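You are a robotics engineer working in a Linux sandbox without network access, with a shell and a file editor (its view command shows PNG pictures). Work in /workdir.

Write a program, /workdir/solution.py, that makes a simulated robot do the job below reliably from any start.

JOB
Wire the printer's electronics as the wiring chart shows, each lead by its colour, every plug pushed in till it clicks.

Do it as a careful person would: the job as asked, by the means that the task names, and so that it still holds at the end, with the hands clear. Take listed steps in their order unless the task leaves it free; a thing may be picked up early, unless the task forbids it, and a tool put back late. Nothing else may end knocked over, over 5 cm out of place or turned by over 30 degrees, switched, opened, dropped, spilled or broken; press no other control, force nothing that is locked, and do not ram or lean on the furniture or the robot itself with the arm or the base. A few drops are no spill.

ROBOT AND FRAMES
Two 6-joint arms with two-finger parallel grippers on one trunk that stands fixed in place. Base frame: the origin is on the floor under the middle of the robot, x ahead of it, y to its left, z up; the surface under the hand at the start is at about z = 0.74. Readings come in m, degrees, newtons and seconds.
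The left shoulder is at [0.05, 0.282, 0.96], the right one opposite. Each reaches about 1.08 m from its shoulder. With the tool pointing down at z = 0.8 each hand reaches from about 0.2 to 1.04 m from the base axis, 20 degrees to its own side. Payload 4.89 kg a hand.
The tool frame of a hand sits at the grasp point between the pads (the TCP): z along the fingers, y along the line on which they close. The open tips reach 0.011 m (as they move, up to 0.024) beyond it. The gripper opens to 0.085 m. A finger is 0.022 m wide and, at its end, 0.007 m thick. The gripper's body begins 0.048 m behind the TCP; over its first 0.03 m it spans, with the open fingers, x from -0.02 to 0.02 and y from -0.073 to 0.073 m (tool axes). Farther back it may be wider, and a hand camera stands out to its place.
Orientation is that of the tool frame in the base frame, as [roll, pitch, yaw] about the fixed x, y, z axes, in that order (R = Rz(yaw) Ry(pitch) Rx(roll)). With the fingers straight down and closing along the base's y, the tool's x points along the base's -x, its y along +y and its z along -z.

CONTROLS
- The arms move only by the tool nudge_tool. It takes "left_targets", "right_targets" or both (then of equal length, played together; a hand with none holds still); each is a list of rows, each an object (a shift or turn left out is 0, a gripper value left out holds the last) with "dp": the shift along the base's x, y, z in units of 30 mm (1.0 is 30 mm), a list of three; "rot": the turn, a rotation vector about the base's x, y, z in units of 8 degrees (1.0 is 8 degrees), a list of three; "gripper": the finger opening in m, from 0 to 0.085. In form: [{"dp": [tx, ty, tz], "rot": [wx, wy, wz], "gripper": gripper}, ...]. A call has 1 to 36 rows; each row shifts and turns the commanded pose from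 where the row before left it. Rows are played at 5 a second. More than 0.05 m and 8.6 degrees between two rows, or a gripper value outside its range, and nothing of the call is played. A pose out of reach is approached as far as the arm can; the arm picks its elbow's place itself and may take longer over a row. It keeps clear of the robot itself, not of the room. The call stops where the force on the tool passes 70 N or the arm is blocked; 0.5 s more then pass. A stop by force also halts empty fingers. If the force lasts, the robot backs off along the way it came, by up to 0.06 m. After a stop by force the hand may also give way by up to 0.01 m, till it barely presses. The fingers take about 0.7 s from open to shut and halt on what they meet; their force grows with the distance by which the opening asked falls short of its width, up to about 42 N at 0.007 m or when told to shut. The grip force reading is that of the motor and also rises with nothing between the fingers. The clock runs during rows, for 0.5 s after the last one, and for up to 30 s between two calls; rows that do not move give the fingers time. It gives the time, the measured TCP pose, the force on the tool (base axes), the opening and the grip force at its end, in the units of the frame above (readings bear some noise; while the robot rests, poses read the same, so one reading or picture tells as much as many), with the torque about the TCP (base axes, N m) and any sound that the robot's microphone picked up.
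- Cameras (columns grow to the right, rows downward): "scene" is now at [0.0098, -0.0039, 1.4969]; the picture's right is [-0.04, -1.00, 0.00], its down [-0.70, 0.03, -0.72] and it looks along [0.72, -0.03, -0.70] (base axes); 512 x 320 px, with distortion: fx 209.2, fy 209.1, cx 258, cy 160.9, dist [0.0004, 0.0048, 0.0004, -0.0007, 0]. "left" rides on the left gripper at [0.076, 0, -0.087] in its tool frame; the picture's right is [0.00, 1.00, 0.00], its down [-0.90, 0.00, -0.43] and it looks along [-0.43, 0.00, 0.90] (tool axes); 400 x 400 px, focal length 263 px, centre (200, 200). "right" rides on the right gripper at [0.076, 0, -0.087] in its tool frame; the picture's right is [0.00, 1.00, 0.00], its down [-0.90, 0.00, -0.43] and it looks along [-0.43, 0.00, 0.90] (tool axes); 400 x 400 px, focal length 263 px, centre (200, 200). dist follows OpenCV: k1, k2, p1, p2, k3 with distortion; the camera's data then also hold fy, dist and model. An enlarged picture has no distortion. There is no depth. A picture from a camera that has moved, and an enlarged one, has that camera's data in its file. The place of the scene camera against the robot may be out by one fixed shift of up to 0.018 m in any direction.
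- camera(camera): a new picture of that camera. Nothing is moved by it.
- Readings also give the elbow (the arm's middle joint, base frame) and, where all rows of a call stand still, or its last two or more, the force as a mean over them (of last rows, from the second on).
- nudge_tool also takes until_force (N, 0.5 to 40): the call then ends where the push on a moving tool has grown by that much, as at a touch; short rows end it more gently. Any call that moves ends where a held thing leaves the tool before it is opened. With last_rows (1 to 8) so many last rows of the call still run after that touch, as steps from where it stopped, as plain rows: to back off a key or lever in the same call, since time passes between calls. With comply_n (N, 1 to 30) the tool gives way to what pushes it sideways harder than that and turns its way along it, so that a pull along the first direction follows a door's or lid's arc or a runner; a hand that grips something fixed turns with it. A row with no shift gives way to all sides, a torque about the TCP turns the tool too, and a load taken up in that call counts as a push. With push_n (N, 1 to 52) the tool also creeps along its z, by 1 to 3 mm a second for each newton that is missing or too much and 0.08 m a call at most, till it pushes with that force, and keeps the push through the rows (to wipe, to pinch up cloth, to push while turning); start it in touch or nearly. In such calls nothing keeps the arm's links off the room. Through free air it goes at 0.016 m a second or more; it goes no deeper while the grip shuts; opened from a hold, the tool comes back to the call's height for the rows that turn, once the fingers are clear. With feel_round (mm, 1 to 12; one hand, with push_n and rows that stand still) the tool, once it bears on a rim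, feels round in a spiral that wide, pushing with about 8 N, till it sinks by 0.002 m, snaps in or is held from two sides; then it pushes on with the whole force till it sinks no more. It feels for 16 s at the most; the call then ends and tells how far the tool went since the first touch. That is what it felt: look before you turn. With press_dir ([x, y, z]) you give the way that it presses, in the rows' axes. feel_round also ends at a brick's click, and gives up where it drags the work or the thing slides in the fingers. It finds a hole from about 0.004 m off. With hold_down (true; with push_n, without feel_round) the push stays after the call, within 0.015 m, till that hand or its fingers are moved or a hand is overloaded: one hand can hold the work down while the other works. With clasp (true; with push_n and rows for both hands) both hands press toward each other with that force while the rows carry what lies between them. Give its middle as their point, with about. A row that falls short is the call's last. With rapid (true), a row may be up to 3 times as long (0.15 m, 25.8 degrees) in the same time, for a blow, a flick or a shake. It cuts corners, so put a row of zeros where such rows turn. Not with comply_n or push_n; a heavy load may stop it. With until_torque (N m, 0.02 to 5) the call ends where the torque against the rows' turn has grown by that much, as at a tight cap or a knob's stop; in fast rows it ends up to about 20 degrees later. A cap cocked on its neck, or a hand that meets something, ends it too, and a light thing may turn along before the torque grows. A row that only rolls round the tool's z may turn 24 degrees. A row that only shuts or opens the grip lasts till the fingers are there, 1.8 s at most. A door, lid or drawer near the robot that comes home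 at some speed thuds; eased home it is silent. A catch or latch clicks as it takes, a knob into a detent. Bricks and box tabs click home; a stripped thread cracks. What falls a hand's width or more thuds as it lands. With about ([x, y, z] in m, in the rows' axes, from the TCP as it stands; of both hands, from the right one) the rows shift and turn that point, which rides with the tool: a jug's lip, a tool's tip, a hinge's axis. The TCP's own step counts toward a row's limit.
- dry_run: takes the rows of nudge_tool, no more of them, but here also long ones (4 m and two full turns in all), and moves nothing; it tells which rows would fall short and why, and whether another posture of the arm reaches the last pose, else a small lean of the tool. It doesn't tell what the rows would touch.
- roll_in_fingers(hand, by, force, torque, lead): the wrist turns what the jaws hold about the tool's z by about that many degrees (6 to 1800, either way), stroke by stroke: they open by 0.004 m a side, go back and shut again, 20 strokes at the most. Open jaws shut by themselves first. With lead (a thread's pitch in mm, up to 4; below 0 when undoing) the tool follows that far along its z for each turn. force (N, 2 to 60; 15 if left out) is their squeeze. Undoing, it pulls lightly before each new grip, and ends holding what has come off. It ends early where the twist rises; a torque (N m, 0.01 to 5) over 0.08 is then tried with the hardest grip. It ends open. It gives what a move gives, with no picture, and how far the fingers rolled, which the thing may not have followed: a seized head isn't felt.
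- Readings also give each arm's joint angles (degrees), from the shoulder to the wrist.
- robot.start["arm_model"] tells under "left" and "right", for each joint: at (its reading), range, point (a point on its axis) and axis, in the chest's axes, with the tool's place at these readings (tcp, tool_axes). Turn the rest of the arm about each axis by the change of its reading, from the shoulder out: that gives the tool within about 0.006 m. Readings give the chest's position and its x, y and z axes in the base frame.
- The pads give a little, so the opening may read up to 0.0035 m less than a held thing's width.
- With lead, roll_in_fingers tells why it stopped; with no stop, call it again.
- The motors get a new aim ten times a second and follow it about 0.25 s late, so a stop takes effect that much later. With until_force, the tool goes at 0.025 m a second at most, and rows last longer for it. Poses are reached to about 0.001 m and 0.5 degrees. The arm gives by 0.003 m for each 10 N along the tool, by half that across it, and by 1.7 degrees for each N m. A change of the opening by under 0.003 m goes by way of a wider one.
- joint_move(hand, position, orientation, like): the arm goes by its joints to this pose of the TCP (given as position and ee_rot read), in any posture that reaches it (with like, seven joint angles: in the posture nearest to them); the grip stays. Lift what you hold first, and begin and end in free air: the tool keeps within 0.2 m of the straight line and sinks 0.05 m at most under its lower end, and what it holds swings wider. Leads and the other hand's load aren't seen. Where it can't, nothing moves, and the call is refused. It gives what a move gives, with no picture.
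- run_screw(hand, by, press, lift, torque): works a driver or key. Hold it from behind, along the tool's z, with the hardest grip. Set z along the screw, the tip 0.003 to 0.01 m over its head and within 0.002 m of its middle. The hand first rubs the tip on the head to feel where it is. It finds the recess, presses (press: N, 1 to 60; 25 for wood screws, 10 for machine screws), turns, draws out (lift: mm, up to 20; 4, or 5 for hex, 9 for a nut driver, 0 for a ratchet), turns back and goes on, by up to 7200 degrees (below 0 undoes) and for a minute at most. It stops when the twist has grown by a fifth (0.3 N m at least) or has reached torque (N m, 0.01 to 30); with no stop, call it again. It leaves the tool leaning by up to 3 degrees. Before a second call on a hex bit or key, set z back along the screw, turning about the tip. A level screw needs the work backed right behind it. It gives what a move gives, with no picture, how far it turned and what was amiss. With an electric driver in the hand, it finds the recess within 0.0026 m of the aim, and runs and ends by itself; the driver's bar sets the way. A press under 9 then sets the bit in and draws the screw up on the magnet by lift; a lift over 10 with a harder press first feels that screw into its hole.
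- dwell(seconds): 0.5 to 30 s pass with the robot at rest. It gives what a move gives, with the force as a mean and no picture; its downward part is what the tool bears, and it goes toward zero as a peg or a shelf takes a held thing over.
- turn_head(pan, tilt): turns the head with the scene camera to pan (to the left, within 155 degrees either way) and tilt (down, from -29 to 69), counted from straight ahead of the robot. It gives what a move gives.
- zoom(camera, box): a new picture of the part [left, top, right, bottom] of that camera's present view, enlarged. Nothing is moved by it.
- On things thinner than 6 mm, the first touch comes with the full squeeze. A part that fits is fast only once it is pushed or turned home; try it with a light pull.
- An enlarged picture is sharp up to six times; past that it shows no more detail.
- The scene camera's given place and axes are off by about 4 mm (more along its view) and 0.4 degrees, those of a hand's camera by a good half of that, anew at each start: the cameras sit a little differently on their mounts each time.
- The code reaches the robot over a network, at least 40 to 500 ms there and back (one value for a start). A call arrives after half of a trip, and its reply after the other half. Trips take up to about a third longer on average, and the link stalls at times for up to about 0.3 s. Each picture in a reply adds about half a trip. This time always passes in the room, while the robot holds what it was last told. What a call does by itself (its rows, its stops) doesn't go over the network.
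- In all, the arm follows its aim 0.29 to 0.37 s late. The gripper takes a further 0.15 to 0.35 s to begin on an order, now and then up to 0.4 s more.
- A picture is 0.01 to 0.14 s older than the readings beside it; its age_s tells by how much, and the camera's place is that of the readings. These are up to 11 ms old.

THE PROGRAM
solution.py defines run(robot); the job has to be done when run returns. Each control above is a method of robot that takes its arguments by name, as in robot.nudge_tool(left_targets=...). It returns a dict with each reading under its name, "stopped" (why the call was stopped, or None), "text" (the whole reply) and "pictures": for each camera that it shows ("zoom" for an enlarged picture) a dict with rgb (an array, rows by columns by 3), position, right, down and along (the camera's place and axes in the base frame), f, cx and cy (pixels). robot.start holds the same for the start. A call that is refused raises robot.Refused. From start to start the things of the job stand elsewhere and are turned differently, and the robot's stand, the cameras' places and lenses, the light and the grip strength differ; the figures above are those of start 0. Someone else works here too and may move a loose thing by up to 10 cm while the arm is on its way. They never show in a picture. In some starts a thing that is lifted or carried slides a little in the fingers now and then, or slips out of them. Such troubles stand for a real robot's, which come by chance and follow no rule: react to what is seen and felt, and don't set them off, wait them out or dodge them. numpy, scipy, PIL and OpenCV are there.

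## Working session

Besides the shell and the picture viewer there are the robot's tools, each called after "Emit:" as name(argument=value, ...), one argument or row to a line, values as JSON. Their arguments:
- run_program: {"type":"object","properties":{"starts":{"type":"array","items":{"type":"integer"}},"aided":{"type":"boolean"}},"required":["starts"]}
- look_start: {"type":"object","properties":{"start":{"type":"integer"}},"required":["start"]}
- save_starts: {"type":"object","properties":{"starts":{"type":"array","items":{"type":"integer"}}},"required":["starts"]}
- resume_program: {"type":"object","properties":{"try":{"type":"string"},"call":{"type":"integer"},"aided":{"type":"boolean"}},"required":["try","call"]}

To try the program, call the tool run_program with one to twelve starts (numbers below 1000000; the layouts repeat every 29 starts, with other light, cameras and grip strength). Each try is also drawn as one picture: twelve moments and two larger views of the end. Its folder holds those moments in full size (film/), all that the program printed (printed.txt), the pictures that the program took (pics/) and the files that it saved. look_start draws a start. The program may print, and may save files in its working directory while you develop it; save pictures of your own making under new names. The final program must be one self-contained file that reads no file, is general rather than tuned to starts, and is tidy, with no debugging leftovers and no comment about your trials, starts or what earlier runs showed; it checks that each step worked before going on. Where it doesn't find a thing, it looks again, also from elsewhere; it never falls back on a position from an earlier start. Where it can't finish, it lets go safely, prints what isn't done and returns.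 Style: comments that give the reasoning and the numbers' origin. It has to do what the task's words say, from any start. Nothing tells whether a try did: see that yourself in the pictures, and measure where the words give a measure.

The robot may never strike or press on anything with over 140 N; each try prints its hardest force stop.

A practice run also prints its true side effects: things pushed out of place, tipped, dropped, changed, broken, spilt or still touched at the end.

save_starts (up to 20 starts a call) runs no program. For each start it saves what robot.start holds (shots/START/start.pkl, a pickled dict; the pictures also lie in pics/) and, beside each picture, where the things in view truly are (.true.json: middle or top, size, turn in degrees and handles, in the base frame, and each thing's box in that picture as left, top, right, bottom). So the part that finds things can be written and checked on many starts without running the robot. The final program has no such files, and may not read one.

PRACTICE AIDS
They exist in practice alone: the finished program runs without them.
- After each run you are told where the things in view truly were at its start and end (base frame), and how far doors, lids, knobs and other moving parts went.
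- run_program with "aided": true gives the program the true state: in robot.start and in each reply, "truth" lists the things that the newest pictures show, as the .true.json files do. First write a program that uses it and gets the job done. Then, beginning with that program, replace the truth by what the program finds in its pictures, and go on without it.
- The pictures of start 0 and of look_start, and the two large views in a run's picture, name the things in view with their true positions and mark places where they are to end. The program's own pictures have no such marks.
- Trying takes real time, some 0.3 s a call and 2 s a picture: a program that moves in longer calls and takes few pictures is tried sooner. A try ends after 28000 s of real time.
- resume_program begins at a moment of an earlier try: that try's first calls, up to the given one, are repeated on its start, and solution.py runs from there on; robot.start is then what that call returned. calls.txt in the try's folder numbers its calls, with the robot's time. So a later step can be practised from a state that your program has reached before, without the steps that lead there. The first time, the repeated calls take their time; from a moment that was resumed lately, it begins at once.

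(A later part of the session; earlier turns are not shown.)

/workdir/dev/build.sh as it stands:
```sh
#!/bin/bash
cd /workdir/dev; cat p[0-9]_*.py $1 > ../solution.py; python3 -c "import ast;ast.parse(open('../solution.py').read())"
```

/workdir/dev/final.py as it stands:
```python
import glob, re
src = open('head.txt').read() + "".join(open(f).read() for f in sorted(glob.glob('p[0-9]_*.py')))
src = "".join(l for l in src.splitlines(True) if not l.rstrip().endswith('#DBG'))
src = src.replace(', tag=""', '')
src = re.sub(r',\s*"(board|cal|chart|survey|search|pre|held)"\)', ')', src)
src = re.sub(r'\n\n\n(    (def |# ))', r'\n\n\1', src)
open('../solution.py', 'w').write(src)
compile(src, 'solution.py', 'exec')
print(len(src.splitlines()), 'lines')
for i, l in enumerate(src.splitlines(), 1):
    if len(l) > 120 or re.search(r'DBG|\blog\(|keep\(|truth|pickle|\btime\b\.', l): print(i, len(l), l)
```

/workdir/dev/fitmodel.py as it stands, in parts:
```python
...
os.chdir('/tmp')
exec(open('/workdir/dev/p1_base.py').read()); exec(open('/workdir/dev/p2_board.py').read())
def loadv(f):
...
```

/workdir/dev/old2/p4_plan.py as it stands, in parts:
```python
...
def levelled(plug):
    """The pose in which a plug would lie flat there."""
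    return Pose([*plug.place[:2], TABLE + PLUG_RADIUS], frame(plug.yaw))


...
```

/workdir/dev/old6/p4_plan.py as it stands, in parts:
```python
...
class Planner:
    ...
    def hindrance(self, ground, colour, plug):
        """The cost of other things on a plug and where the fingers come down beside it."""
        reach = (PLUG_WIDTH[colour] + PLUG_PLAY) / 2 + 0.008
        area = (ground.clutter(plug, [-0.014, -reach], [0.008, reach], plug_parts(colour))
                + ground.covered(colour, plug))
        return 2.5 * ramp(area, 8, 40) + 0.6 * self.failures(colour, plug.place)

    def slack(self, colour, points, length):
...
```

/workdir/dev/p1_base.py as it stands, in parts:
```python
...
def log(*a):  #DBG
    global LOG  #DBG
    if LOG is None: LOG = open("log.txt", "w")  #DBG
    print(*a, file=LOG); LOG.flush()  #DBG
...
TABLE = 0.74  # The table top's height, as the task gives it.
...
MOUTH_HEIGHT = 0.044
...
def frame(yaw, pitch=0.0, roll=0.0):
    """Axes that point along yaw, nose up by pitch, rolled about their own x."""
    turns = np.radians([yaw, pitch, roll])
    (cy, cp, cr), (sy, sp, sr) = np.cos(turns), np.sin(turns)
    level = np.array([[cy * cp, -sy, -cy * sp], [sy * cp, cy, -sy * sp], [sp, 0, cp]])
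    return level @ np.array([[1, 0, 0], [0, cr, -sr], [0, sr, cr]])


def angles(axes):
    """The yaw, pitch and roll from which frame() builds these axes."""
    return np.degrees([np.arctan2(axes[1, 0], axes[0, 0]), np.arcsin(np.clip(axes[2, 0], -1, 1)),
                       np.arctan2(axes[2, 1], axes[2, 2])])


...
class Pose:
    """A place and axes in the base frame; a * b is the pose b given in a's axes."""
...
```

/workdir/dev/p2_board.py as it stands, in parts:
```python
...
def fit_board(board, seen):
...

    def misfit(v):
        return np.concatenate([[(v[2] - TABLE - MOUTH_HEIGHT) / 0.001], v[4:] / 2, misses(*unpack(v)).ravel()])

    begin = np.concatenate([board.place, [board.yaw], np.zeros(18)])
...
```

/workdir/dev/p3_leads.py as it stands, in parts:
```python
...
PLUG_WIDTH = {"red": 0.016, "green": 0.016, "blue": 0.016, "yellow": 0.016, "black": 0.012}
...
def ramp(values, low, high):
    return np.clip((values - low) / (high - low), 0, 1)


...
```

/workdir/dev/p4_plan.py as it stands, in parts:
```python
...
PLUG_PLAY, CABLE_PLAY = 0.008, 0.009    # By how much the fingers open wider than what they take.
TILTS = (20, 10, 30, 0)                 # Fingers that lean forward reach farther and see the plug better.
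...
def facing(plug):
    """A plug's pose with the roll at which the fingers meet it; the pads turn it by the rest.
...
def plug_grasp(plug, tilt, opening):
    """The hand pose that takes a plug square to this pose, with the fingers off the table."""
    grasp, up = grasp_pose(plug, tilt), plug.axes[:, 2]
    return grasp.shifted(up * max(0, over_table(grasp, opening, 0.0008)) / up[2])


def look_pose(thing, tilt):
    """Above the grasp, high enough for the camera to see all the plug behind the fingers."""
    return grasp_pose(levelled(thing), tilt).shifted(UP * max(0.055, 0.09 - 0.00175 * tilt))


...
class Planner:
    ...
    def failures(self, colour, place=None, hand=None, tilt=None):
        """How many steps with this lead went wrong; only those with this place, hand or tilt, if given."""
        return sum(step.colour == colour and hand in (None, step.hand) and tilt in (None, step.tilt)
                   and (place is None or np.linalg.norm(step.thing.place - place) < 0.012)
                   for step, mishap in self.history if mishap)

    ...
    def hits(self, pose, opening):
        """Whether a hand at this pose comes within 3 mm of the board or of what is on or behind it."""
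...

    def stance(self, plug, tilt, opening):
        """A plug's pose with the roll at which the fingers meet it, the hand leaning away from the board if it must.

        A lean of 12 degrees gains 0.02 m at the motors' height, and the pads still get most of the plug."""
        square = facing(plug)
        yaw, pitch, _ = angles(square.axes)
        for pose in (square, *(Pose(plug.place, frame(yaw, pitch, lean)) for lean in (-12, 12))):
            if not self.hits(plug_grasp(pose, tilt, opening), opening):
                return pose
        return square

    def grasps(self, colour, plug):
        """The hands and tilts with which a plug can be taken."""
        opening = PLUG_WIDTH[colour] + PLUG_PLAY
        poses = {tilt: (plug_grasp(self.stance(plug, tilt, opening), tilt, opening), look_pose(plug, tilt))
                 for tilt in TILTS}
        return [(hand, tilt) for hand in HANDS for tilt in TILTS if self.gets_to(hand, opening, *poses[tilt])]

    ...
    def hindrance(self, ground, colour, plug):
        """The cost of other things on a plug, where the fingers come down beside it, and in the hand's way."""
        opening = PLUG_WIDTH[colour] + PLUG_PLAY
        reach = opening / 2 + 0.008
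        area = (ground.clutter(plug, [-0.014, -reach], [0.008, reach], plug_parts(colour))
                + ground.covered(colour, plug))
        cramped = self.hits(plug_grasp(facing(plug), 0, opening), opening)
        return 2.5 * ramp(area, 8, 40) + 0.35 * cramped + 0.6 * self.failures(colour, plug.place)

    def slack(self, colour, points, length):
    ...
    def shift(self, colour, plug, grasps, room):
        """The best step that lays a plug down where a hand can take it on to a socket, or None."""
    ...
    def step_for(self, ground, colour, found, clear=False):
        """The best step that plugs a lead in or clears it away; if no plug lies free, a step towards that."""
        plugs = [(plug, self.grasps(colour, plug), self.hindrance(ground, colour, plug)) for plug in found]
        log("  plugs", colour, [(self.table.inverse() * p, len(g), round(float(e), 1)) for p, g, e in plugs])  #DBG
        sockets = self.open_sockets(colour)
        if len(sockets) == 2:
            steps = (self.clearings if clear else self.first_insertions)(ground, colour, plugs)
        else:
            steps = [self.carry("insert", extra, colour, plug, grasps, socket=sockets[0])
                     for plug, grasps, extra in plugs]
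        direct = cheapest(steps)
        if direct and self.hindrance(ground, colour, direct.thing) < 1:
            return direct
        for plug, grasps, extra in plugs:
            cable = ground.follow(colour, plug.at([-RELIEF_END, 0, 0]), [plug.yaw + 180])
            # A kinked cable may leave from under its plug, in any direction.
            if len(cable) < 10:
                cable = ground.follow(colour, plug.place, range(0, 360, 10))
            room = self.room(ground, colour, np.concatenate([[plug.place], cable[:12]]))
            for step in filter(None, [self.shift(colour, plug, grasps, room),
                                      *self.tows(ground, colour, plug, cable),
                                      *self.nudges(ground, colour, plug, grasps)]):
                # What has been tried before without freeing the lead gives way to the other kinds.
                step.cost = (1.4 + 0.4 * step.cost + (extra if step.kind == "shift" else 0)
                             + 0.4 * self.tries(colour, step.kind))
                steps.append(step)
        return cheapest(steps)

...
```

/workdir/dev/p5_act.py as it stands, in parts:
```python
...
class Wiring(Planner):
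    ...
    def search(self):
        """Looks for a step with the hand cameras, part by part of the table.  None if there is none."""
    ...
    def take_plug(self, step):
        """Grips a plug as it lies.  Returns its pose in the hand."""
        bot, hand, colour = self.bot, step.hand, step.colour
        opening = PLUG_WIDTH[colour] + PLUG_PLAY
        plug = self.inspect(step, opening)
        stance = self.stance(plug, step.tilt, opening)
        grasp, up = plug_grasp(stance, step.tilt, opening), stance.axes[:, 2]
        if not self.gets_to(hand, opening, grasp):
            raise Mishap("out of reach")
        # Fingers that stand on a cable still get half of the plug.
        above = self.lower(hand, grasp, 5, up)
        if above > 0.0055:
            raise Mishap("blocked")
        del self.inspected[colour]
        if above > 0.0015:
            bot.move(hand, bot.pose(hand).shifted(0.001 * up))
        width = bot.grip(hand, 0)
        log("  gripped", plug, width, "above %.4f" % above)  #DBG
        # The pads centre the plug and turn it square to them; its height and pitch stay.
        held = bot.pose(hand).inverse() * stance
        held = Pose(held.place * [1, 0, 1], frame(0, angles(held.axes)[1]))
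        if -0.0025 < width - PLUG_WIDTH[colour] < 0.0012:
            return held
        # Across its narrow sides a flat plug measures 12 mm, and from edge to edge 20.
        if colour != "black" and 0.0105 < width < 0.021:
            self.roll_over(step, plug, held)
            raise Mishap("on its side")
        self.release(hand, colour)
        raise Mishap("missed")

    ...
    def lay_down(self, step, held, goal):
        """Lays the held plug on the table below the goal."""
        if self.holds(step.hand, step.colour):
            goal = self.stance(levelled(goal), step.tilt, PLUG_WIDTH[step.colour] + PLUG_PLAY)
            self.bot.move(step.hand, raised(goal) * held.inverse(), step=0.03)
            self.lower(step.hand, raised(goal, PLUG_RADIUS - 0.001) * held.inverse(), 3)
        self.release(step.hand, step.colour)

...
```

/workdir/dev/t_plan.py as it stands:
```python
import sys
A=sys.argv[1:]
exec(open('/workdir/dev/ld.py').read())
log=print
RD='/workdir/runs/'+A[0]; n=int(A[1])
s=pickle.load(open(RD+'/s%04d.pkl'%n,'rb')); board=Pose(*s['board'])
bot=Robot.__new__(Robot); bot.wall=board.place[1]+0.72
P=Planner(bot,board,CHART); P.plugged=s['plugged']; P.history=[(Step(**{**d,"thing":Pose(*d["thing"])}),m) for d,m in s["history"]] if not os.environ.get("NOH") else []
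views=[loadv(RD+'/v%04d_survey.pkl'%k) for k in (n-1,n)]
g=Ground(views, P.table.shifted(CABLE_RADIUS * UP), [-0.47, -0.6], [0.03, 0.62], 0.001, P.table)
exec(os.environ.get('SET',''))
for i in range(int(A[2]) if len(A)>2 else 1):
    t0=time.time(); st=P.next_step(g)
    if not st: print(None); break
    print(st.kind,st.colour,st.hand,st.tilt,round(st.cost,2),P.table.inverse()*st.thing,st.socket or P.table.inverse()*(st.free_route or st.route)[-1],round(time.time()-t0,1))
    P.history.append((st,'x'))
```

```bash
cd /workdir/dev; ./show.sh ../runs/033_start52 ../runs/033_start81; awk '/^STEP #26 /,/^RESULT/' ../runs/033_start52/log.txt | cut -c1-230; grep -B12 -A1 "out of reach" ../runs/033_start52/log.txt | cut -c1-260
```

```text
== ../runs/033_start52
#26 clear blue l20  w17.2
#45 clear yellow l20 
#64 insert green l20 Y p-7.3! felt [0.0005 0.0006 0.0020 | 0.1 -3.1 0.7] True
#86 insert green l20 Y MOTOR
#105 clear red r20 
#124 insert yellow l20 EXT err(0.1 -0. 1.1 p1)
#145 insert yellow r30 EXTRUDER -> out of reach
#147 insert yellow l30 EXTRUDER e-1.6/0.64
#168 insert red l20 X
#188 insert red l20 X MOTOR p-7.1! felt [0.0008 0.0007 0.0015 | -0.1 -2.7 0.1] True
#206 insert blue l20 Z MOTOR
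#228 insert blue r20 Z held(0.9 0.1 1.2 t90)
#246 insert black l20 RELAY
#266 insert black l20 HEAT
#284 press green l20 Y
#295 press red l20 X MOTOR
 steps 16 t 727.8
== ../runs/033_start81
#26 clear blue l20 
#45 clear yellow l20 
#64 insert green l20 Y
#86 insert green l20 Y MOTOR
#108 insert red l10 X
#128 insert red l20 X MOTOR (p-8 r0)
#148 insert blue l20 Z MOTOR
#173 insert blue r20 Z err(0.8 0.3 1. p4) held(0.9 0.4 1.3 t86)
#191 insert black l20 HEAT
#213 insert black l20 RELAY
#231 insert yellow l30 EXTRUDER (p-6 r0) e-2.6/0.34
#253 insert yellow l20 EXT
 steps 12 t 679.1
STEP #26 clear blue left 20 cost 0.88 thing [-0.0466 0.0874 0.0068 | -98.8 0.0 0.0] goal [-0.3800 0.2000 0.0648 | 90.0 0.0 0.0] over [-0.3800 -0.1400 0.4308 | 90.0 0.0 0.0] cpu 1.8
   #27 t=43.5 left 14 [0.7492 0.2396 0.8323 | -99.0 20.1 -0.1] F [-0.4  0.8  0.2] open 0.0243  
   #28 picture left pre [244, 76, 400, 231] 
   #29 t=45.9 left 3 [0.8297 0.2259 0.8217 | -98.6 19.9 -0.0] F [ 0.  -0.5 -0.7] open 0.0243  
   #30 picture left pre [110, 76, 283, 249] 
  fits [([0.8280 0.2170 0.7455 | -100.8 2.0 1.3], 1.054), ([0.8280 0.2170 0.7455 | -100.8 2.0 1.3], 1.054), ([0.8279 0.2187 0.7470 | -101.3 3.6 39.9], 0.901), ([0.8281 0.2192 0.7460 | -101.5 1.2 76.5], 0.904), ([0.8280 0.2170 0.74
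  seen [-0.0002 0.0000 0.0000 | -2.0 0.0 0.0] [('blue', 1.04, 1.0, 0), ('blue', 1.04, 1.0, 0)] TRUE ['[ 0.  -0.2  0. ] y0 t90 z[0.74, 0.752]']
   #31 t=49.4 left 4 [0.8233 0.2300 0.7854 | -105.4 19.5 12.8] F [-0.4  0.9 -0.2] open 0.0243  
   #32 t=51.3 left 6 [0.8234 0.2271 0.7703 | -104.8 19.5 12.7] F [0.6 0.1 0.5] open 0.0243 {'until_force': 5} 
   #33 t=53.2 left 3 [0.8234 0.2271 0.7705 | -104.8 19.5 12.7] F [ 0.1  1.  -0.2] open 0.0172  
  gripped [0.8280 0.2170 0.7460 | -100.8 0.0 0.0] 0.0172 above -0.0001
   #34 t=57.5 left 18 [0.8199 0.2672 1.1922 | -0.2 40.0 -0.0] F [-0.6  0.7 -0.9] open 0.0172  
   #35 t=62.8 left 23 [0.4942 -0.0185 1.1919 | 89.9 19.9 0.2] F [ 0.1 -0.2  0.3] open 0.0168  
   #37 t=73.7 left 28 [0.4970 0.3195 0.8304 | 89.9 19.8 0.1] F [ 0.7 -1.2  0.1] open 0.0168  
   #38 t=74.8 left 2 [0.4950 0.3202 0.8292 | 89.9 19.8 0.1] F [ 0.1 -0.4 -0.4] open 0.0168  
   #39 t=76.2 left 4 [0.4933 0.3210 0.7824 | 90.0 19.9 -0.2] F [-0.5 -0.3  0. ] open 0.0168  
   #40 t=78.2 left 6 [0.4944 0.3208 0.7725 | 90.1 19.9 -0.2] F [0.4 0.2 1. ] open 0.0168 {'until_force': 3} ["stopped in row 6 (left hand): the force on the tool changed by as much as was asked; the commanded pose now lies on the 
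   #41 t=80.1 left 3 [0.4944 0.3208 0.7725 | 90.1 19.9 -0.2] F [-0.4 -0.4 -0.7] open 0.0243  
RESULT clear blue done
  before [-14.2   0.3   0.5]
   #140 t=327.6 left 11 [0.8525 0.0895 0.8049 | -0.3 19.7 0.5] F [-1.3 -0.4  0.6] open 0.0159 {'until_force': 18} ['heard: snap', "stopped in row 11 (left hand): the force on the tool changed by as much as was asked; the commanded pose now lies on the row's li
  pushed [0.4 0.2 0.4] True
   #141 t=329.3 left 3 [0.8535 0.0895 0.8048 | -0.3 19.7 0.5] F [ 0.2 -0.3 -0.2] open 0.0238  
RESULT insert yellow done
   #142 t=330.6 left 3 [0.8526 0.0893 0.8409 | -0.3 19.9 0.5] F [ 0.  -0.4  0.3] open 0.0238  
   #143 t=334.4 left 16 [0.4622 0.3608 1.2003 | -0.1 0.3 -0.4] F [-0.3 -0.3  0.5] open 0.0397  
   #144 picture scene survey [210, 136, 383, 245] 
   #145 picture scene survey [84, 130, 247, 232] 
  agenda [(-3.0, 'yellow', 'in'), (0.0, 'red', 'in'), (1.49, 'black', 'in'), (1.75, 'black', 'clear')] [('red', 'blue'), ('blue', 'black')]
  plugs yellow [([-0.2221 0.1964 0.0068 | 96.7 0.0 0.0], 5, 0.0)]
STEP #145 insert yellow right 30 cost 0.42 thing [-0.2221 0.1964 0.0068 | 96.7 0.0 0.0] goal EXTRUDER over [] cpu 0.8
RESULT insert yellow out of reach
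   #146 picture scene survey [210, 136, 383, 245] 
```

```bash
cd /workdir/dev; grep fit_board ../runs/033_start52/log.txt | tail -1 | cut -c1-330; grep fit_board ../runs/033_start81/log.txt | tail -1| cut -c1-330;  for n in 64 188; do awk "/^STEP #$n /,/^RESULT/" ../runs/033_start52/log.txt | grep -v "fits\|picture" | cut -c1-250; done; grep -E "before|pushed|held" ../runs/033_start52/log.txt | grep -v picture| cut -c1-120
```

```text
fit_board [0.8746 0.1294 0.7832 | -0.0 0.0 0.0] {'scene': '7/7', 'left': '11/11', 'right': '15/15'} {'scene': array([10.8 , -3.9 ,  4.44,  0.09,  0.23, -0.33]), 'left': array([ 1.35, -0.26,  1.84, -0.21,  0.02,  0.14]), 'right': array([ 0.1 , -0.04, -1.32,  0.19,  0.01, -0.12])}
fit_board [0.8749 0.1293 0.7838 | -0.1 0.0 0.0] {'scene': '8/8', 'left': '12/12', 'right': '15/15'} {'scene': array([-1.17, -1.73,  3.23,  0.07, -0.31, -0.05]), 'left': array([-2.16,  0.34, -4.27, -0.12,  0.18,  0.27]), 'right': array([ 0.56, -2.85, -1.15, -0.1 , -0.25,  0.34])}
STEP #64 insert green left 20 cost 0.56 thing [-0.0757 -0.0271 0.0068 | -56.1 0.0 0.0] goal Y over [-0.2169 0.2525 0.4308 | -75.0 0.0 0.0] cpu 1.3
   #65 t=134.1 left 14 [0.8630 0.1544 0.8320 | -55.8 19.8 0.1] F [0.  0.2 0.3] open 0.0236  
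   #67 t=136.4 left 3 [0.7923 0.1111 0.8218 | -56.3 19.9 0.2] F [0.  0.7 0.4] open 0.0236  
  seen [0.0000 -0.0001 0.0000 | -1.5 0.0 0.0] [('green', 1.06, 1.0, 0), ('green', 1.06, 1.0, 0)] TRUE ['[0.5 0.5 0. ] y0 t90 z[0.74, 0.752]']
   #69 t=140.0 left 4 [0.7909 0.1114 0.7820 | -58.0 20.1 -0.0] F [ 0.2  0.5 -0.7] open 0.0236  
   #70 t=141.9 left 6 [0.7931 0.1117 0.7665 | -57.5 20.1 -0.0] F [ 0.2 -0.3  0.5] open 0.0236 {'until_force': 5} 
   #71 t=143.6 left 3 [0.7932 0.1110 0.7665 | -57.5 20.1 -0.0] F [ 0.7 -0.4  0. ] open 0.016  
  gripped [0.7989 0.1023 0.7460 | -57.7 0.0 0.0] 0.016 above -0.0008
   #72 t=147.5 left 16 [0.7531 0.1455 1.1864 | -0.1 40.0 0.1] F [-0.4  0.1  0.2] open 0.016  
   #73 t=151.2 left 15 [0.6576 0.3900 1.1905 | -74.9 20.3 -0.2] F [-0.4  0.  -0.1] open 0.016  
   #75 t=161.0 left 23 [0.7042 0.1695 0.8692 | -0.3 19.8 0.3] F [ 0.1  0.1 -0.4] open 0.016  
  held TRUE ['[-0.5 -0.6  0.3] y-1 t90 z[0.842, 0.855]']
  edge green -1.0 1.0
   #77 t=163.8 left 10 [0.8343 0.1690 0.8041 | -0.2 20.1 -0.1] F [ 0.5 -0.8 -0.3] open 0.016  
   #78 t=164.8 left 2 [0.8415 0.1695 0.8045 | 0.3 20.1 -0.1] F [ 0.   0.4 -0.7] open 0.016  
   #79 t=165.8 left 1 [0.8415 0.1697 0.8034 | 0.3 20.1 -0.1] F [0.1 0.2 0.7] open 0.016  
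  before [-10.7   0.3  -0.3]
   #80 t=167.7 left 9 [0.8452 0.1694 0.8020 | -0.2 19.5 0.3] F [-2.   0.2  0.1] open 0.016 {'until_force': 18} ["stopped in row 7 (left hand): the force on the tool changed by as much as was asked; the commanded pose now lies on the row's line, as fa
  pushed [-7.3  0.1 -1.8] False
   #81 t=173.8 left 2 [0.8539 0.1698 0.8062 | -0.2 17.0 0.7] F [-3.4  0.3  0.1] open 0.016 {'push_n': 20, 'feel_round': 4, 'press_dir': [np.float64(0.9999999807338281), np.float64(-0.00019629656993781807), np.float64(0.0)]} ['the left tool went since
  felt [0.0005 0.0006 0.0020 | 0.1 -3.1 0.7] True
   #82 t=175.5 left 3 [0.8543 0.1697 0.8050 | -0.2 17.1 0.7] F [ 0.  -1.1 -0.4] open 0.0237  
RESULT insert green done
STEP #188 insert red left 20 cost 0.29 thing [-0.3116 0.2511 0.0068 | 132.9 0.0 0.0] goal X MOTOR over [] cpu 1.3
   #189 t=450.5 left 18 [0.5121 0.3190 0.8335 | 133.0 19.7 0.3] F [-0.6  0.7  0.5] open 0.0239  
   #191 t=452.3 left 3 [0.5711 0.3743 0.8213 | 133.1 20.2 -0.0] F [-0.3  1.1 -1.2] open 0.0239  
  seen [-0.0002 0.0011 0.0000 | 1.5 0.0 0.0] [('red', 1.05, 1.0, 0)] TRUE ['[0.1 0.  0. ] y0 t90 z[0.74, 0.752]']
   #193 t=455.5 left 4 [0.5686 0.3711 0.7816 | 134.1 20.2 0.0] F [0.7 1.5 0.2] open 0.0239  
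   #194 t=457.4 left 6 [0.5697 0.3719 0.7673 | 134.6 19.7 0.0] F [-0.5  0.8 -0.9] open 0.0239 {'until_force': 5} 
   #195 t=459.1 left 3 [0.5697 0.3718 0.7673 | 134.6 19.7 0.0] F [ 0.3  0.1 -0.1] open 0.016  
  gripped [0.5624 0.3797 0.7460 | 134.4 0.0 0.0] 0.016 above -0.0000
   #196 t=472.1 left 20 [0.7044 0.2479 0.8701 | -0.3 19.7 0.0] F [ 0.6  1.  -0.4] open 0.016 {'until_force': 4} 
  held TRUE ['[-0.2  0.2  0.2] y0 t90 z[0.843, 0.855]']
  edge red -0.8 1.0
   #198 t=475.1 left 11 [0.8327 0.2998 0.8058 | 0.1 19.7 0.0] F [-0.1  0.3 -1. ] open 0.016  
   #199 t=476.2 left 2 [0.8409 0.2992 0.8041 | 0.1 19.8 0.0] F [0.3 0.6 0.1] open 0.016  
  before [-11.   -0.2  -0.4]
   #200 t=478.1 left 9 [0.8450 0.2993 0.8032 | 0.1 19.1 0.2] F [-2.4  0.6 -0.1] open 0.016 {'until_force': 18} ["stopped in row 7 (left hand): the force on the tool changed by as much as was asked; the commanded pose now lies on the row's line, as fa
  pushed [-7.1 -0.  -1.4] False
   #201 t=484.0 left 2 [0.8537 0.3001 0.8065 | -0.1 17.0 0.1] F [-4.1  0.5  1.7] open 0.016 {'push_n': 20, 'feel_round': 4, 'press_dir': [np.float64(0.9999999807338281), np.float64(-0.00019629656993781807), np.float64(0.0)]} ['the left tool went sinc
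  felt [0.0008 0.0007 0.0015 | -0.1 -2.7 0.1] True
   #202 t=485.7 left 3 [0.8540 0.3000 0.8057 | -0.1 17.0 0.1] F [ 0.3  0.2 -0.7] open 0.0238  
RESULT insert red done
  held TRUE ['[-0.5 -0.6  0.3] y-1 t90 z[0.842, 0.855]']
  before [-10.7   0.3  -0.3]
  pushed [-7.3  0.1 -1.8] False
   #81 t=173.8 left 2 [0.8539 0.1698 0.8062 | -0.2 17.0 0.7] F [-3.4  0.3  0.1] open 0.016 {'push_n': 20, 'feel_round': 
  held TRUE ['[0.6 0.2 0.4] y0 t90 z[0.843, 0.855]']
  before [-10.8  -0.3   0. ]
  pushed [0.  0.2 0.7] True
  held TRUE ['[-0.2  0.2  0.6] y0 t89 z[0.843, 0.856]']
  before [-14.2   0.3   0.5]
  pushed [0.4 0.2 0.4] True
  held TRUE ['[ 0.5 -0.6  0.4] y0 t90 z[0.842, 0.855]']
  before [-13.7  -0.4   0.1]
  pushed [0.1 0.1 0.9] True
  held TRUE ['[0.  0.3 0.2] y0 t87 z[0.842, 0.856]']
  before [-11.6  -0.3   0.2]
  pushed [ 0.3 -0.1  1.2] True
  held TRUE ['[-0.2  0.2  0.2] y0 t90 z[0.843, 0.855]']
  before [-11.   -0.2  -0.4]
  pushed [-7.1 -0.  -1.4] False
   #201 t=484.0 left 2 [0.8537 0.3001 0.8065 | -0.1 17.0 0.1] F [-4.1  0.5  1.7] open 0.016 {'push_n': 20, 'feel_round':
  held TRUE ['[ 0.7 -0.2  0.1] y0 t90 z[0.843, 0.855]']
  before [-10.8  -0.3  -0.1]
  pushed [0.  0.1 0.7] True
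  held TRUE ['[0.9 0.1 1.2] y1 t90 z[0.843, 0.855]']
  before [-11.8   0.   -0.1]
  pushed [-0.5  0.1 -0. ] True
  held TRUE ['[ 1.3 -0.1  0.3] y0 t90 z[0.843, 0.855]']
  before [-11.8   0.2  -0.1]
  pushed [-0.4  0.2 -0. ] True
  held TRUE ['[ 0.4 -0.5  0.3] y-1 t90 z[0.842, 0.855]']
  before [-12.3   0.1   0.5]
  pushed [-0.3  0.6  0.6] True
  pushed [0.1 0.1 0.1] True
  pushed [ 0.2 -0.1  0.1] True
```

```bash
cd /workdir/dev; cat > /tmp/t.py <<'E'
import glob,re,numpy as np
rows=[];allp=[]
for d in sorted(glob.glob('/workdir/runs/0[23]*')):
    try: L=open(d+'/log.txt').read().splitlines()
    except: continue
    fb=[l for l in L if l.startswith('fit_board')]
    if not fb: continue
    x,y,z=[float(v) for v in re.search(r'\[(.*?) \|',fb[-1]).group(1).split()]
    P=[];bef=None;col=None
    for l in L:
        if l.startswith('STEP'): col=l.split()[3]; hand=l.split()[4]; bef=None
        if l.startswith('  before'): bef=[float(v) for v in re.search(r'\[(.*?)\]',l).group(1).split()]
        if l.startswith('  pushed') and bef:
            p=[float(v) for v in re.search(r'\[(.*?)\]',l).group(1).split()]
            allp.append((z*1000-784,bef[1],bef[2],p[1],p[2],'True' in l,col=='black',col=='yellow',hand=='left'))
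            if 'True' in l: P.append(p+bef)
    if len(P)>=5:
        P=np.array(P); rows.append((z*1000-784,P[:,2].mean(),(P[:,2]-P[:,5]).mean(),y*1000%10,P[:,1].mean()))
R=np.array(rows); print(len(R),'fit z-784: mean %.2f sd %.2f'%(R[:,0].mean(),R[:,0].std()),'pushed z mean %.2f sd %.2f'%(R[:,1].mean(),R[:,1].std()),'sum sd %.2f'%(R[:,0]+R[:,1]).std(), 'slope',np.polyfit(R[:,0],R[:,1],1), np.corrcoef(R[:,0],R[:,1])[0,1])
A=np.array(allp,float); print(len(A),'fail',(A[:,5]==0).sum())
for a in A[A[:,5]==0]: print(np.round(a,1))
ok=A[A[:,5]==1]
for name,m in (('flat',(ok[:,6]+ok[:,7])==0),('yellow',ok[:,7]==1),('black',ok[:,6]==1)):
    print(name,m.sum(),'aim z',ok[m,2].mean().round(2),ok[m,2].std().round(2),'end z',ok[m,4].mean().round(2),ok[m,4].std().round(2),'end y',ok[m,3].mean().round(2),ok[m,3].std().round(2))
E
python3 /tmp/t.py
```

```text
36 fit z-784: mean 0.00 sd 0.24 pushed z mean 0.01 sd 0.18 sum sd 0.11 slope [-0.67556381  0.01105489] -0.8985918051936083
433 fail 41
[ 0.4 -0.3 -0.4  0.1  0.   0.   1.   0.   1. ]
[0.  0.5 0.5 0.6 0.5 0.  0.  0.  0. ]
[ 0.   0.2 -0.5  0.9 -1.9  0.   0.   1.   1. ]
[ 0.1  0.4 -0.4 -0.1  1.   0.   1.   0.   1. ]
[ 0.   0.3  0.   1.7 -0.8  0.   0.   0.   0. ]
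[ 0.3 -0.   0.1 -0.2  1.3  0.   0.   1.   0. ]
[ 0.3  0.3 -0.5  3.6  0.4  0.   0.   1.   0. ]
[ 0.3 -0.2  0.3  4.2  0.1  0.   0.   1.   0. ]
[ 0.3 -0.2 -0.3  5.   0.6  0.   0.   1.   0. ]
[ 0.3  0.5 -0.3 -0.2  1.2  0.   1.   0.   1. ]
[ 0.3  0.5 -0.3  4.5  0.   0.   0.   1.   0. ]
[ 0.3  0.1 -0.3  1.4 -0.1  0.   0.   1.   1. ]
[ 0.3 -0.1  0.1  5.   0.2  0.   0.   1.   0. ]
[ 0.3  0.3 -0.   4.3 -0.4  0.   0.   1.   0. ]
[ 0.3 -0.2 -0.4  0.3  0.2  0.   0.   1.   1. ]
[ 0.3 -0.2  0.4  2.  -0.6  0.   0.   1.   1. ]
[0.3 0.3 0.1 4.4 0.5 0.  0.  1.  0. ]
[ 0.3 -0.   0.  -0.8  0.2  0.   0.   1.   1. ]
[0.3 0.  0.2 3.1 1.6 0.  0.  1.  0. ]
[0.3 0.3 0.3 2.4 2.2 0.  0.  1.  0. ]
[ 0.3  0.1 -0.   1.1  0.5  0.   0.   1.   1. ]
[ 0.3 -0.3 -0.5  4.5  1.4  0.   0.   1.   0. ]
[0.3 0.7 0.4 4.1 1.6 0.  0.  1.  0. ]
[ 0.3 -0.  -0.2  1.5  1.1  0.   0.   1.   1. ]
[ 0.3 -0.  -0.2  4.3  1.6  0.   0.   1.   0. ]
[ 0.3 -0.3 -0.4 -2.2 -1.5  0.   0.   1.   1. ]
[ 0.3  0.2  0.   5.1 -1.4  0.   0.   1.   0. ]
[ 0.3 -0.4  0.1  0.9 -0.5  0.   0.   1.   0. ]
[ 0.3 -0.3 -0.2 -1.6  0.9  0.   0.   1.   0. ]
[0.3 0.2 0.4 2.7 2.3 0.  0.  1.  0. ]
[ 0.3 -0.5 -0.4 -1.2  0.6  0.   0.   1.   0. ]
[ 0.3  0.2  0.2 -1.1  1.5  0.   0.   1.   0. ]
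[ 0.3  0.2 -0.2 -1.5 -2.   0.   0.   1.   1. ]
[0.3 0.4 0.1 0.4 1.  0.  0.  1.  0. ]
[ 0.3 -0.2 -0.3 -0.2  0.2  0.   0.   1.   1. ]
[ 0.   0.  -0.1  0.1 -2.1  0.   1.   0.   1. ]
[ 0.   0.2 -0.3  0.7 -1.1  0.   0.   0.   0. ]
[ 0.  -0.  -0.3 -0.3  0.   0.   0.   1.   0. ]
[ 0.   0.1  0.6 -0.1  0.6  0.   0.   0.   0. ]
[-0.8  0.3 -0.3  0.1 -1.8  0.   0.   0.   1. ]
[-0.8 -0.2 -0.4 -0.  -1.4  0.   0.   0.   1. ]
flat 231 aim z 0.02 0.27 end z -0.0 0.38 end y -0.06 0.31
yellow 90 aim z -0.03 0.33 end z 0.11 0.36 end y -0.0 0.34
black 71 aim z -0.02 0.29 end z -0.03 0.5 end y -0.05 0.29
```

```bash
cd /workdir/dev; python3 - <<'E'
def sub(f,a,b):
    s=open(f).read(); assert s.count(a)==1,(f,a,s.count(a)); open(f,'w').write(s.replace(a,b))
sub('p2_board.py','''    def misfit(v):
        return np.concatenate([[(v[2] - TABLE - MOUTH_HEIGHT) / 0.001],''','''    def misfit(v):
        # The board stands on the table, which gives the mouths' height better than the cameras do.
        return np.concatenate([[(v[2] - TABLE - MOUTH_HEIGHT) / 0.0003],''')
sub('p4_plan.py','''    def grasps(self, colour, plug):
        """The hands and tilts with which a plug can be taken."""
        opening = PLUG_WIDTH[colour] + PLUG_PLAY
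        poses = {tilt: (plug_grasp(self.stance(plug, tilt, opening), tilt, opening), look_pose(plug, tilt))
                 for tilt in TILTS}
''','''    def grasps(self, colour, plug, may_lean=False):
        """The hands and tilts with which a plug can be taken."""
        opening = PLUG_WIDTH[colour] + PLUG_PLAY
        poses = {tilt: (plug_grasp(self.stance(plug, tilt, opening, may_lean), tilt, opening), look_pose(plug, tilt))
                 for tilt in TILTS}
''')
sub('p4_plan.py','''    def stance(self, plug, tilt, opening):
        """A plug's pose with the roll at which the fingers meet it, the hand leaning away from the board if it must.

        A lean of 12 degrees gains 0.02 m at the motors' height, and the pads still get most of the plug."""
        square = facing(plug)
        yaw, pitch, _ = angles(square.axes)
        for pose in (square, *(Pose(plug.place, frame(yaw, pitch, lean)) for lean in (-12, 12))):
            if not self.hits(plug_grasp(pose, tilt, opening), opening):
                return pose
        return square
''','''    def stance(self, plug, tilt, opening, may_lean):
        """A plug's pose with the roll at which the fingers meet it, leaning away from the board if need be.

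        A lean of 12 degrees gains 0.02 m at the motors' height.  The plug may stay askew in the
        fingers by as much, which does for moving it but not for plugging it in."""
        square = facing(plug)
        yaw, pitch, _ = angles(square.axes)
        choices = [square, *(Pose(plug.place, frame(yaw, pitch, lean)) for lean in (-12, 12))] if may_lean else []
        return next((pose for pose in choices if not self.hits(plug_grasp(pose, tilt, opening), opening)), square)
''')
sub('p4_plan.py','''        """The cost of other things on a plug, where the fingers come down beside it, and in the hand's way."""
        opening = PLUG_WIDTH[colour] + PLUG_PLAY
        reach = opening / 2 + 0.008
''','''        """The cost of other things on a plug and where the fingers come down beside it."""
        reach = (PLUG_WIDTH[colour] + PLUG_PLAY) / 2 + 0.008
''')
sub('p4_plan.py','''        cramped = self.hits(plug_grasp(facing(plug), 0, opening), opening)
        return 2.5 * ramp(area, 8, 40) + 0.35 * cramped + 0.6 * self.failures(colour, plug.place)
''','''        return 2.5 * ramp(area, 8, 40) + 0.6 * self.failures(colour, plug.place)
''')
sub('p4_plan.py','''        plugs = [(plug, self.grasps(colour, plug), self.hindrance(ground, colour, plug)) for plug in found]
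''','''        plugs = [(plug, self.grasps(colour, plug, may_lean=clear), self.hindrance(ground, colour, plug))
                 for plug in found]
''')
sub('p4_plan.py','''[self.shift(colour, plug, grasps, room),''','''[self.shift(colour, plug, self.grasps(colour, plug, may_lean=True), room),''')
sub('p5_act.py','''        stance = self.stance(plug, step.tilt, opening)
''','''        stance = self.stance(plug, step.tilt, opening, may_lean=not step.socket)
''')
sub('p5_act.py','''        if -0.0025 < width - PLUG_WIDTH[colour] < 0.0012:
''','''        # Askew by 6 degrees it measures 1.2 mm more and still goes in; to be moved, it may be twice that.
        if -0.0025 < width - PLUG_WIDTH[colour] < (0.0012 if step.socket else 0.0024):
''')
sub('p5_act.py','''self.stance(levelled(goal), step.tilt, PLUG_WIDTH[step.colour] + PLUG_PLAY)''','''self.stance(levelled(goal), step.tilt, PLUG_WIDTH[step.colour] + PLUG_PLAY, may_lean=True)''')
E
python3 t_plan.py 032_start23 84 4; python3 t_plan.py 032_start23 162 3; python3 final.py; ./build.sh
```

```text
  agenda [(-0.03, 'blue', 'in'), (-0.03, 'yellow', 'in'), (0.15, 'blue', 'clear'), (0.15, 'yellow', 'clear')] [('red', 'black'), ('green', 'black')]
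  plugs blue [([-0.0467 0.0877 0.0058 | -98.5 0.0 0.0], 0, 0.0), ([-0.0080 0.0799 0.0058 | -96.7 0.0 0.0], 0, 0.0)]
shift blue left 20 1.54 [-0.0467 0.0877 0.0058 | -98.5 0.0 0.0] [-0.1100 0.0400 0.0638 | -50.0 0.0 0.0] 2.4
  agenda [(-0.03, 'blue', 'in'), (-0.03, 'yellow', 'in'), (0.15, 'blue', 'clear'), (0.15, 'yellow', 'clear')] [('red', 'black'), ('green', 'black')]
  plugs blue [([-0.0467 0.0877 0.0058 | -98.5 0.0 0.0], 0, 0.6), ([-0.0080 0.0799 0.0058 | -96.7 0.0 0.0], 0, 0.0)]
tow blue left 20 2.5 [-0.0435 0.1980 0.0020 | -73.5 0.0 0.0] [-0.1059 -0.0337 0.0020 | -73.5 0.0 0.0] 5.5
  agenda [(-0.03, 'blue', 'in'), (-0.03, 'yellow', 'in'), (0.15, 'blue', 'clear'), (0.15, 'yellow', 'clear')] [('red', 'black'), ('green', 'black')]
  plugs blue [([-0.0467 0.0877 0.0058 | -98.5 0.0 0.0], 0, 0.6), ([-0.0080 0.0799 0.0058 | -96.7 0.0 0.0], 0, 0.0)]
shift blue left 10 2.7 [-0.0467 0.0877 0.0058 | -98.5 0.0 0.0] [-0.1100 0.0400 0.0638 | -50.0 0.0 0.0] 5.9
  agenda [(-0.03, 'blue', 'in'), (-0.03, 'yellow', 'in'), (0.15, 'blue', 'clear'), (0.15, 'yellow', 'clear')] [('red', 'black'), ('green', 'black')]
  plugs blue [([-0.0467 0.0877 0.0058 | -98.5 0.0 0.0], 0, 1.2), ([-0.0080 0.0799 0.0058 | -96.7 0.0 0.0], 0, 0.0)]
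tow blue left 0 2.99 [-0.0494 0.2374 0.0020 | 89.0 0.0 0.0] [-0.2394 0.2376 0.0020 | 89.0 0.0 0.0] 6.0
  agenda [(-0.02, 'blue', 'in'), (0.2, 'blue', 'clear'), (1.0, 'green', 'in'), (2.5, 'black', 'in')] [('green', 'black')]
  plugs blue [([-0.0468 0.0878 0.0058 | -98.6 0.0 0.0], 0, 0.0), ([-0.0081 0.0799 0.0058 | -96.9 0.0 0.0], 0, 0.0)]
shift blue left 20 1.59 [-0.0468 0.0878 0.0058 | -98.6 0.0 0.0] [-0.1500 0.0000 0.0638 | -50.0 0.0 0.0] 2.4
  agenda [(-0.02, 'blue', 'in'), (0.2, 'blue', 'clear'), (1.0, 'green', 'in'), (2.5, 'black', 'in')] [('green', 'black')]
  plugs blue [([-0.0468 0.0878 0.0058 | -98.6 0.0 0.0], 0, 0.6), ([-0.0081 0.0799 0.0058 | -96.9 0.0 0.0], 0, 0.0)]
tow blue left 10 2.18 [-0.0458 0.2057 0.0020 | -76.1 0.0 0.0] [-0.2103 0.3009 0.0020 | -76.1 0.0 0.0] 5.5
  agenda [(-0.02, 'blue', 'in'), (0.2, 'blue', 'clear'), (1.0, 'green', 'in'), (2.5, 'black', 'in')] [('green', 'black')]
  plugs blue [([-0.0468 0.0878 0.0058 | -98.6 0.0 0.0], 0, 0.6), ([-0.0081 0.0799 0.0058 | -96.9 0.0 0.0], 0, 0.0)]
tow blue left 0 2.63 [-0.0492 0.2295 0.0020 | -86.1 0.0 0.0] [-0.2136 0.3246 0.0020 | -86.1 0.0 0.0] 5.5
1674 lines
139 50     logs = np.log(np.asarray(rgb, np.float32) + 4)
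```

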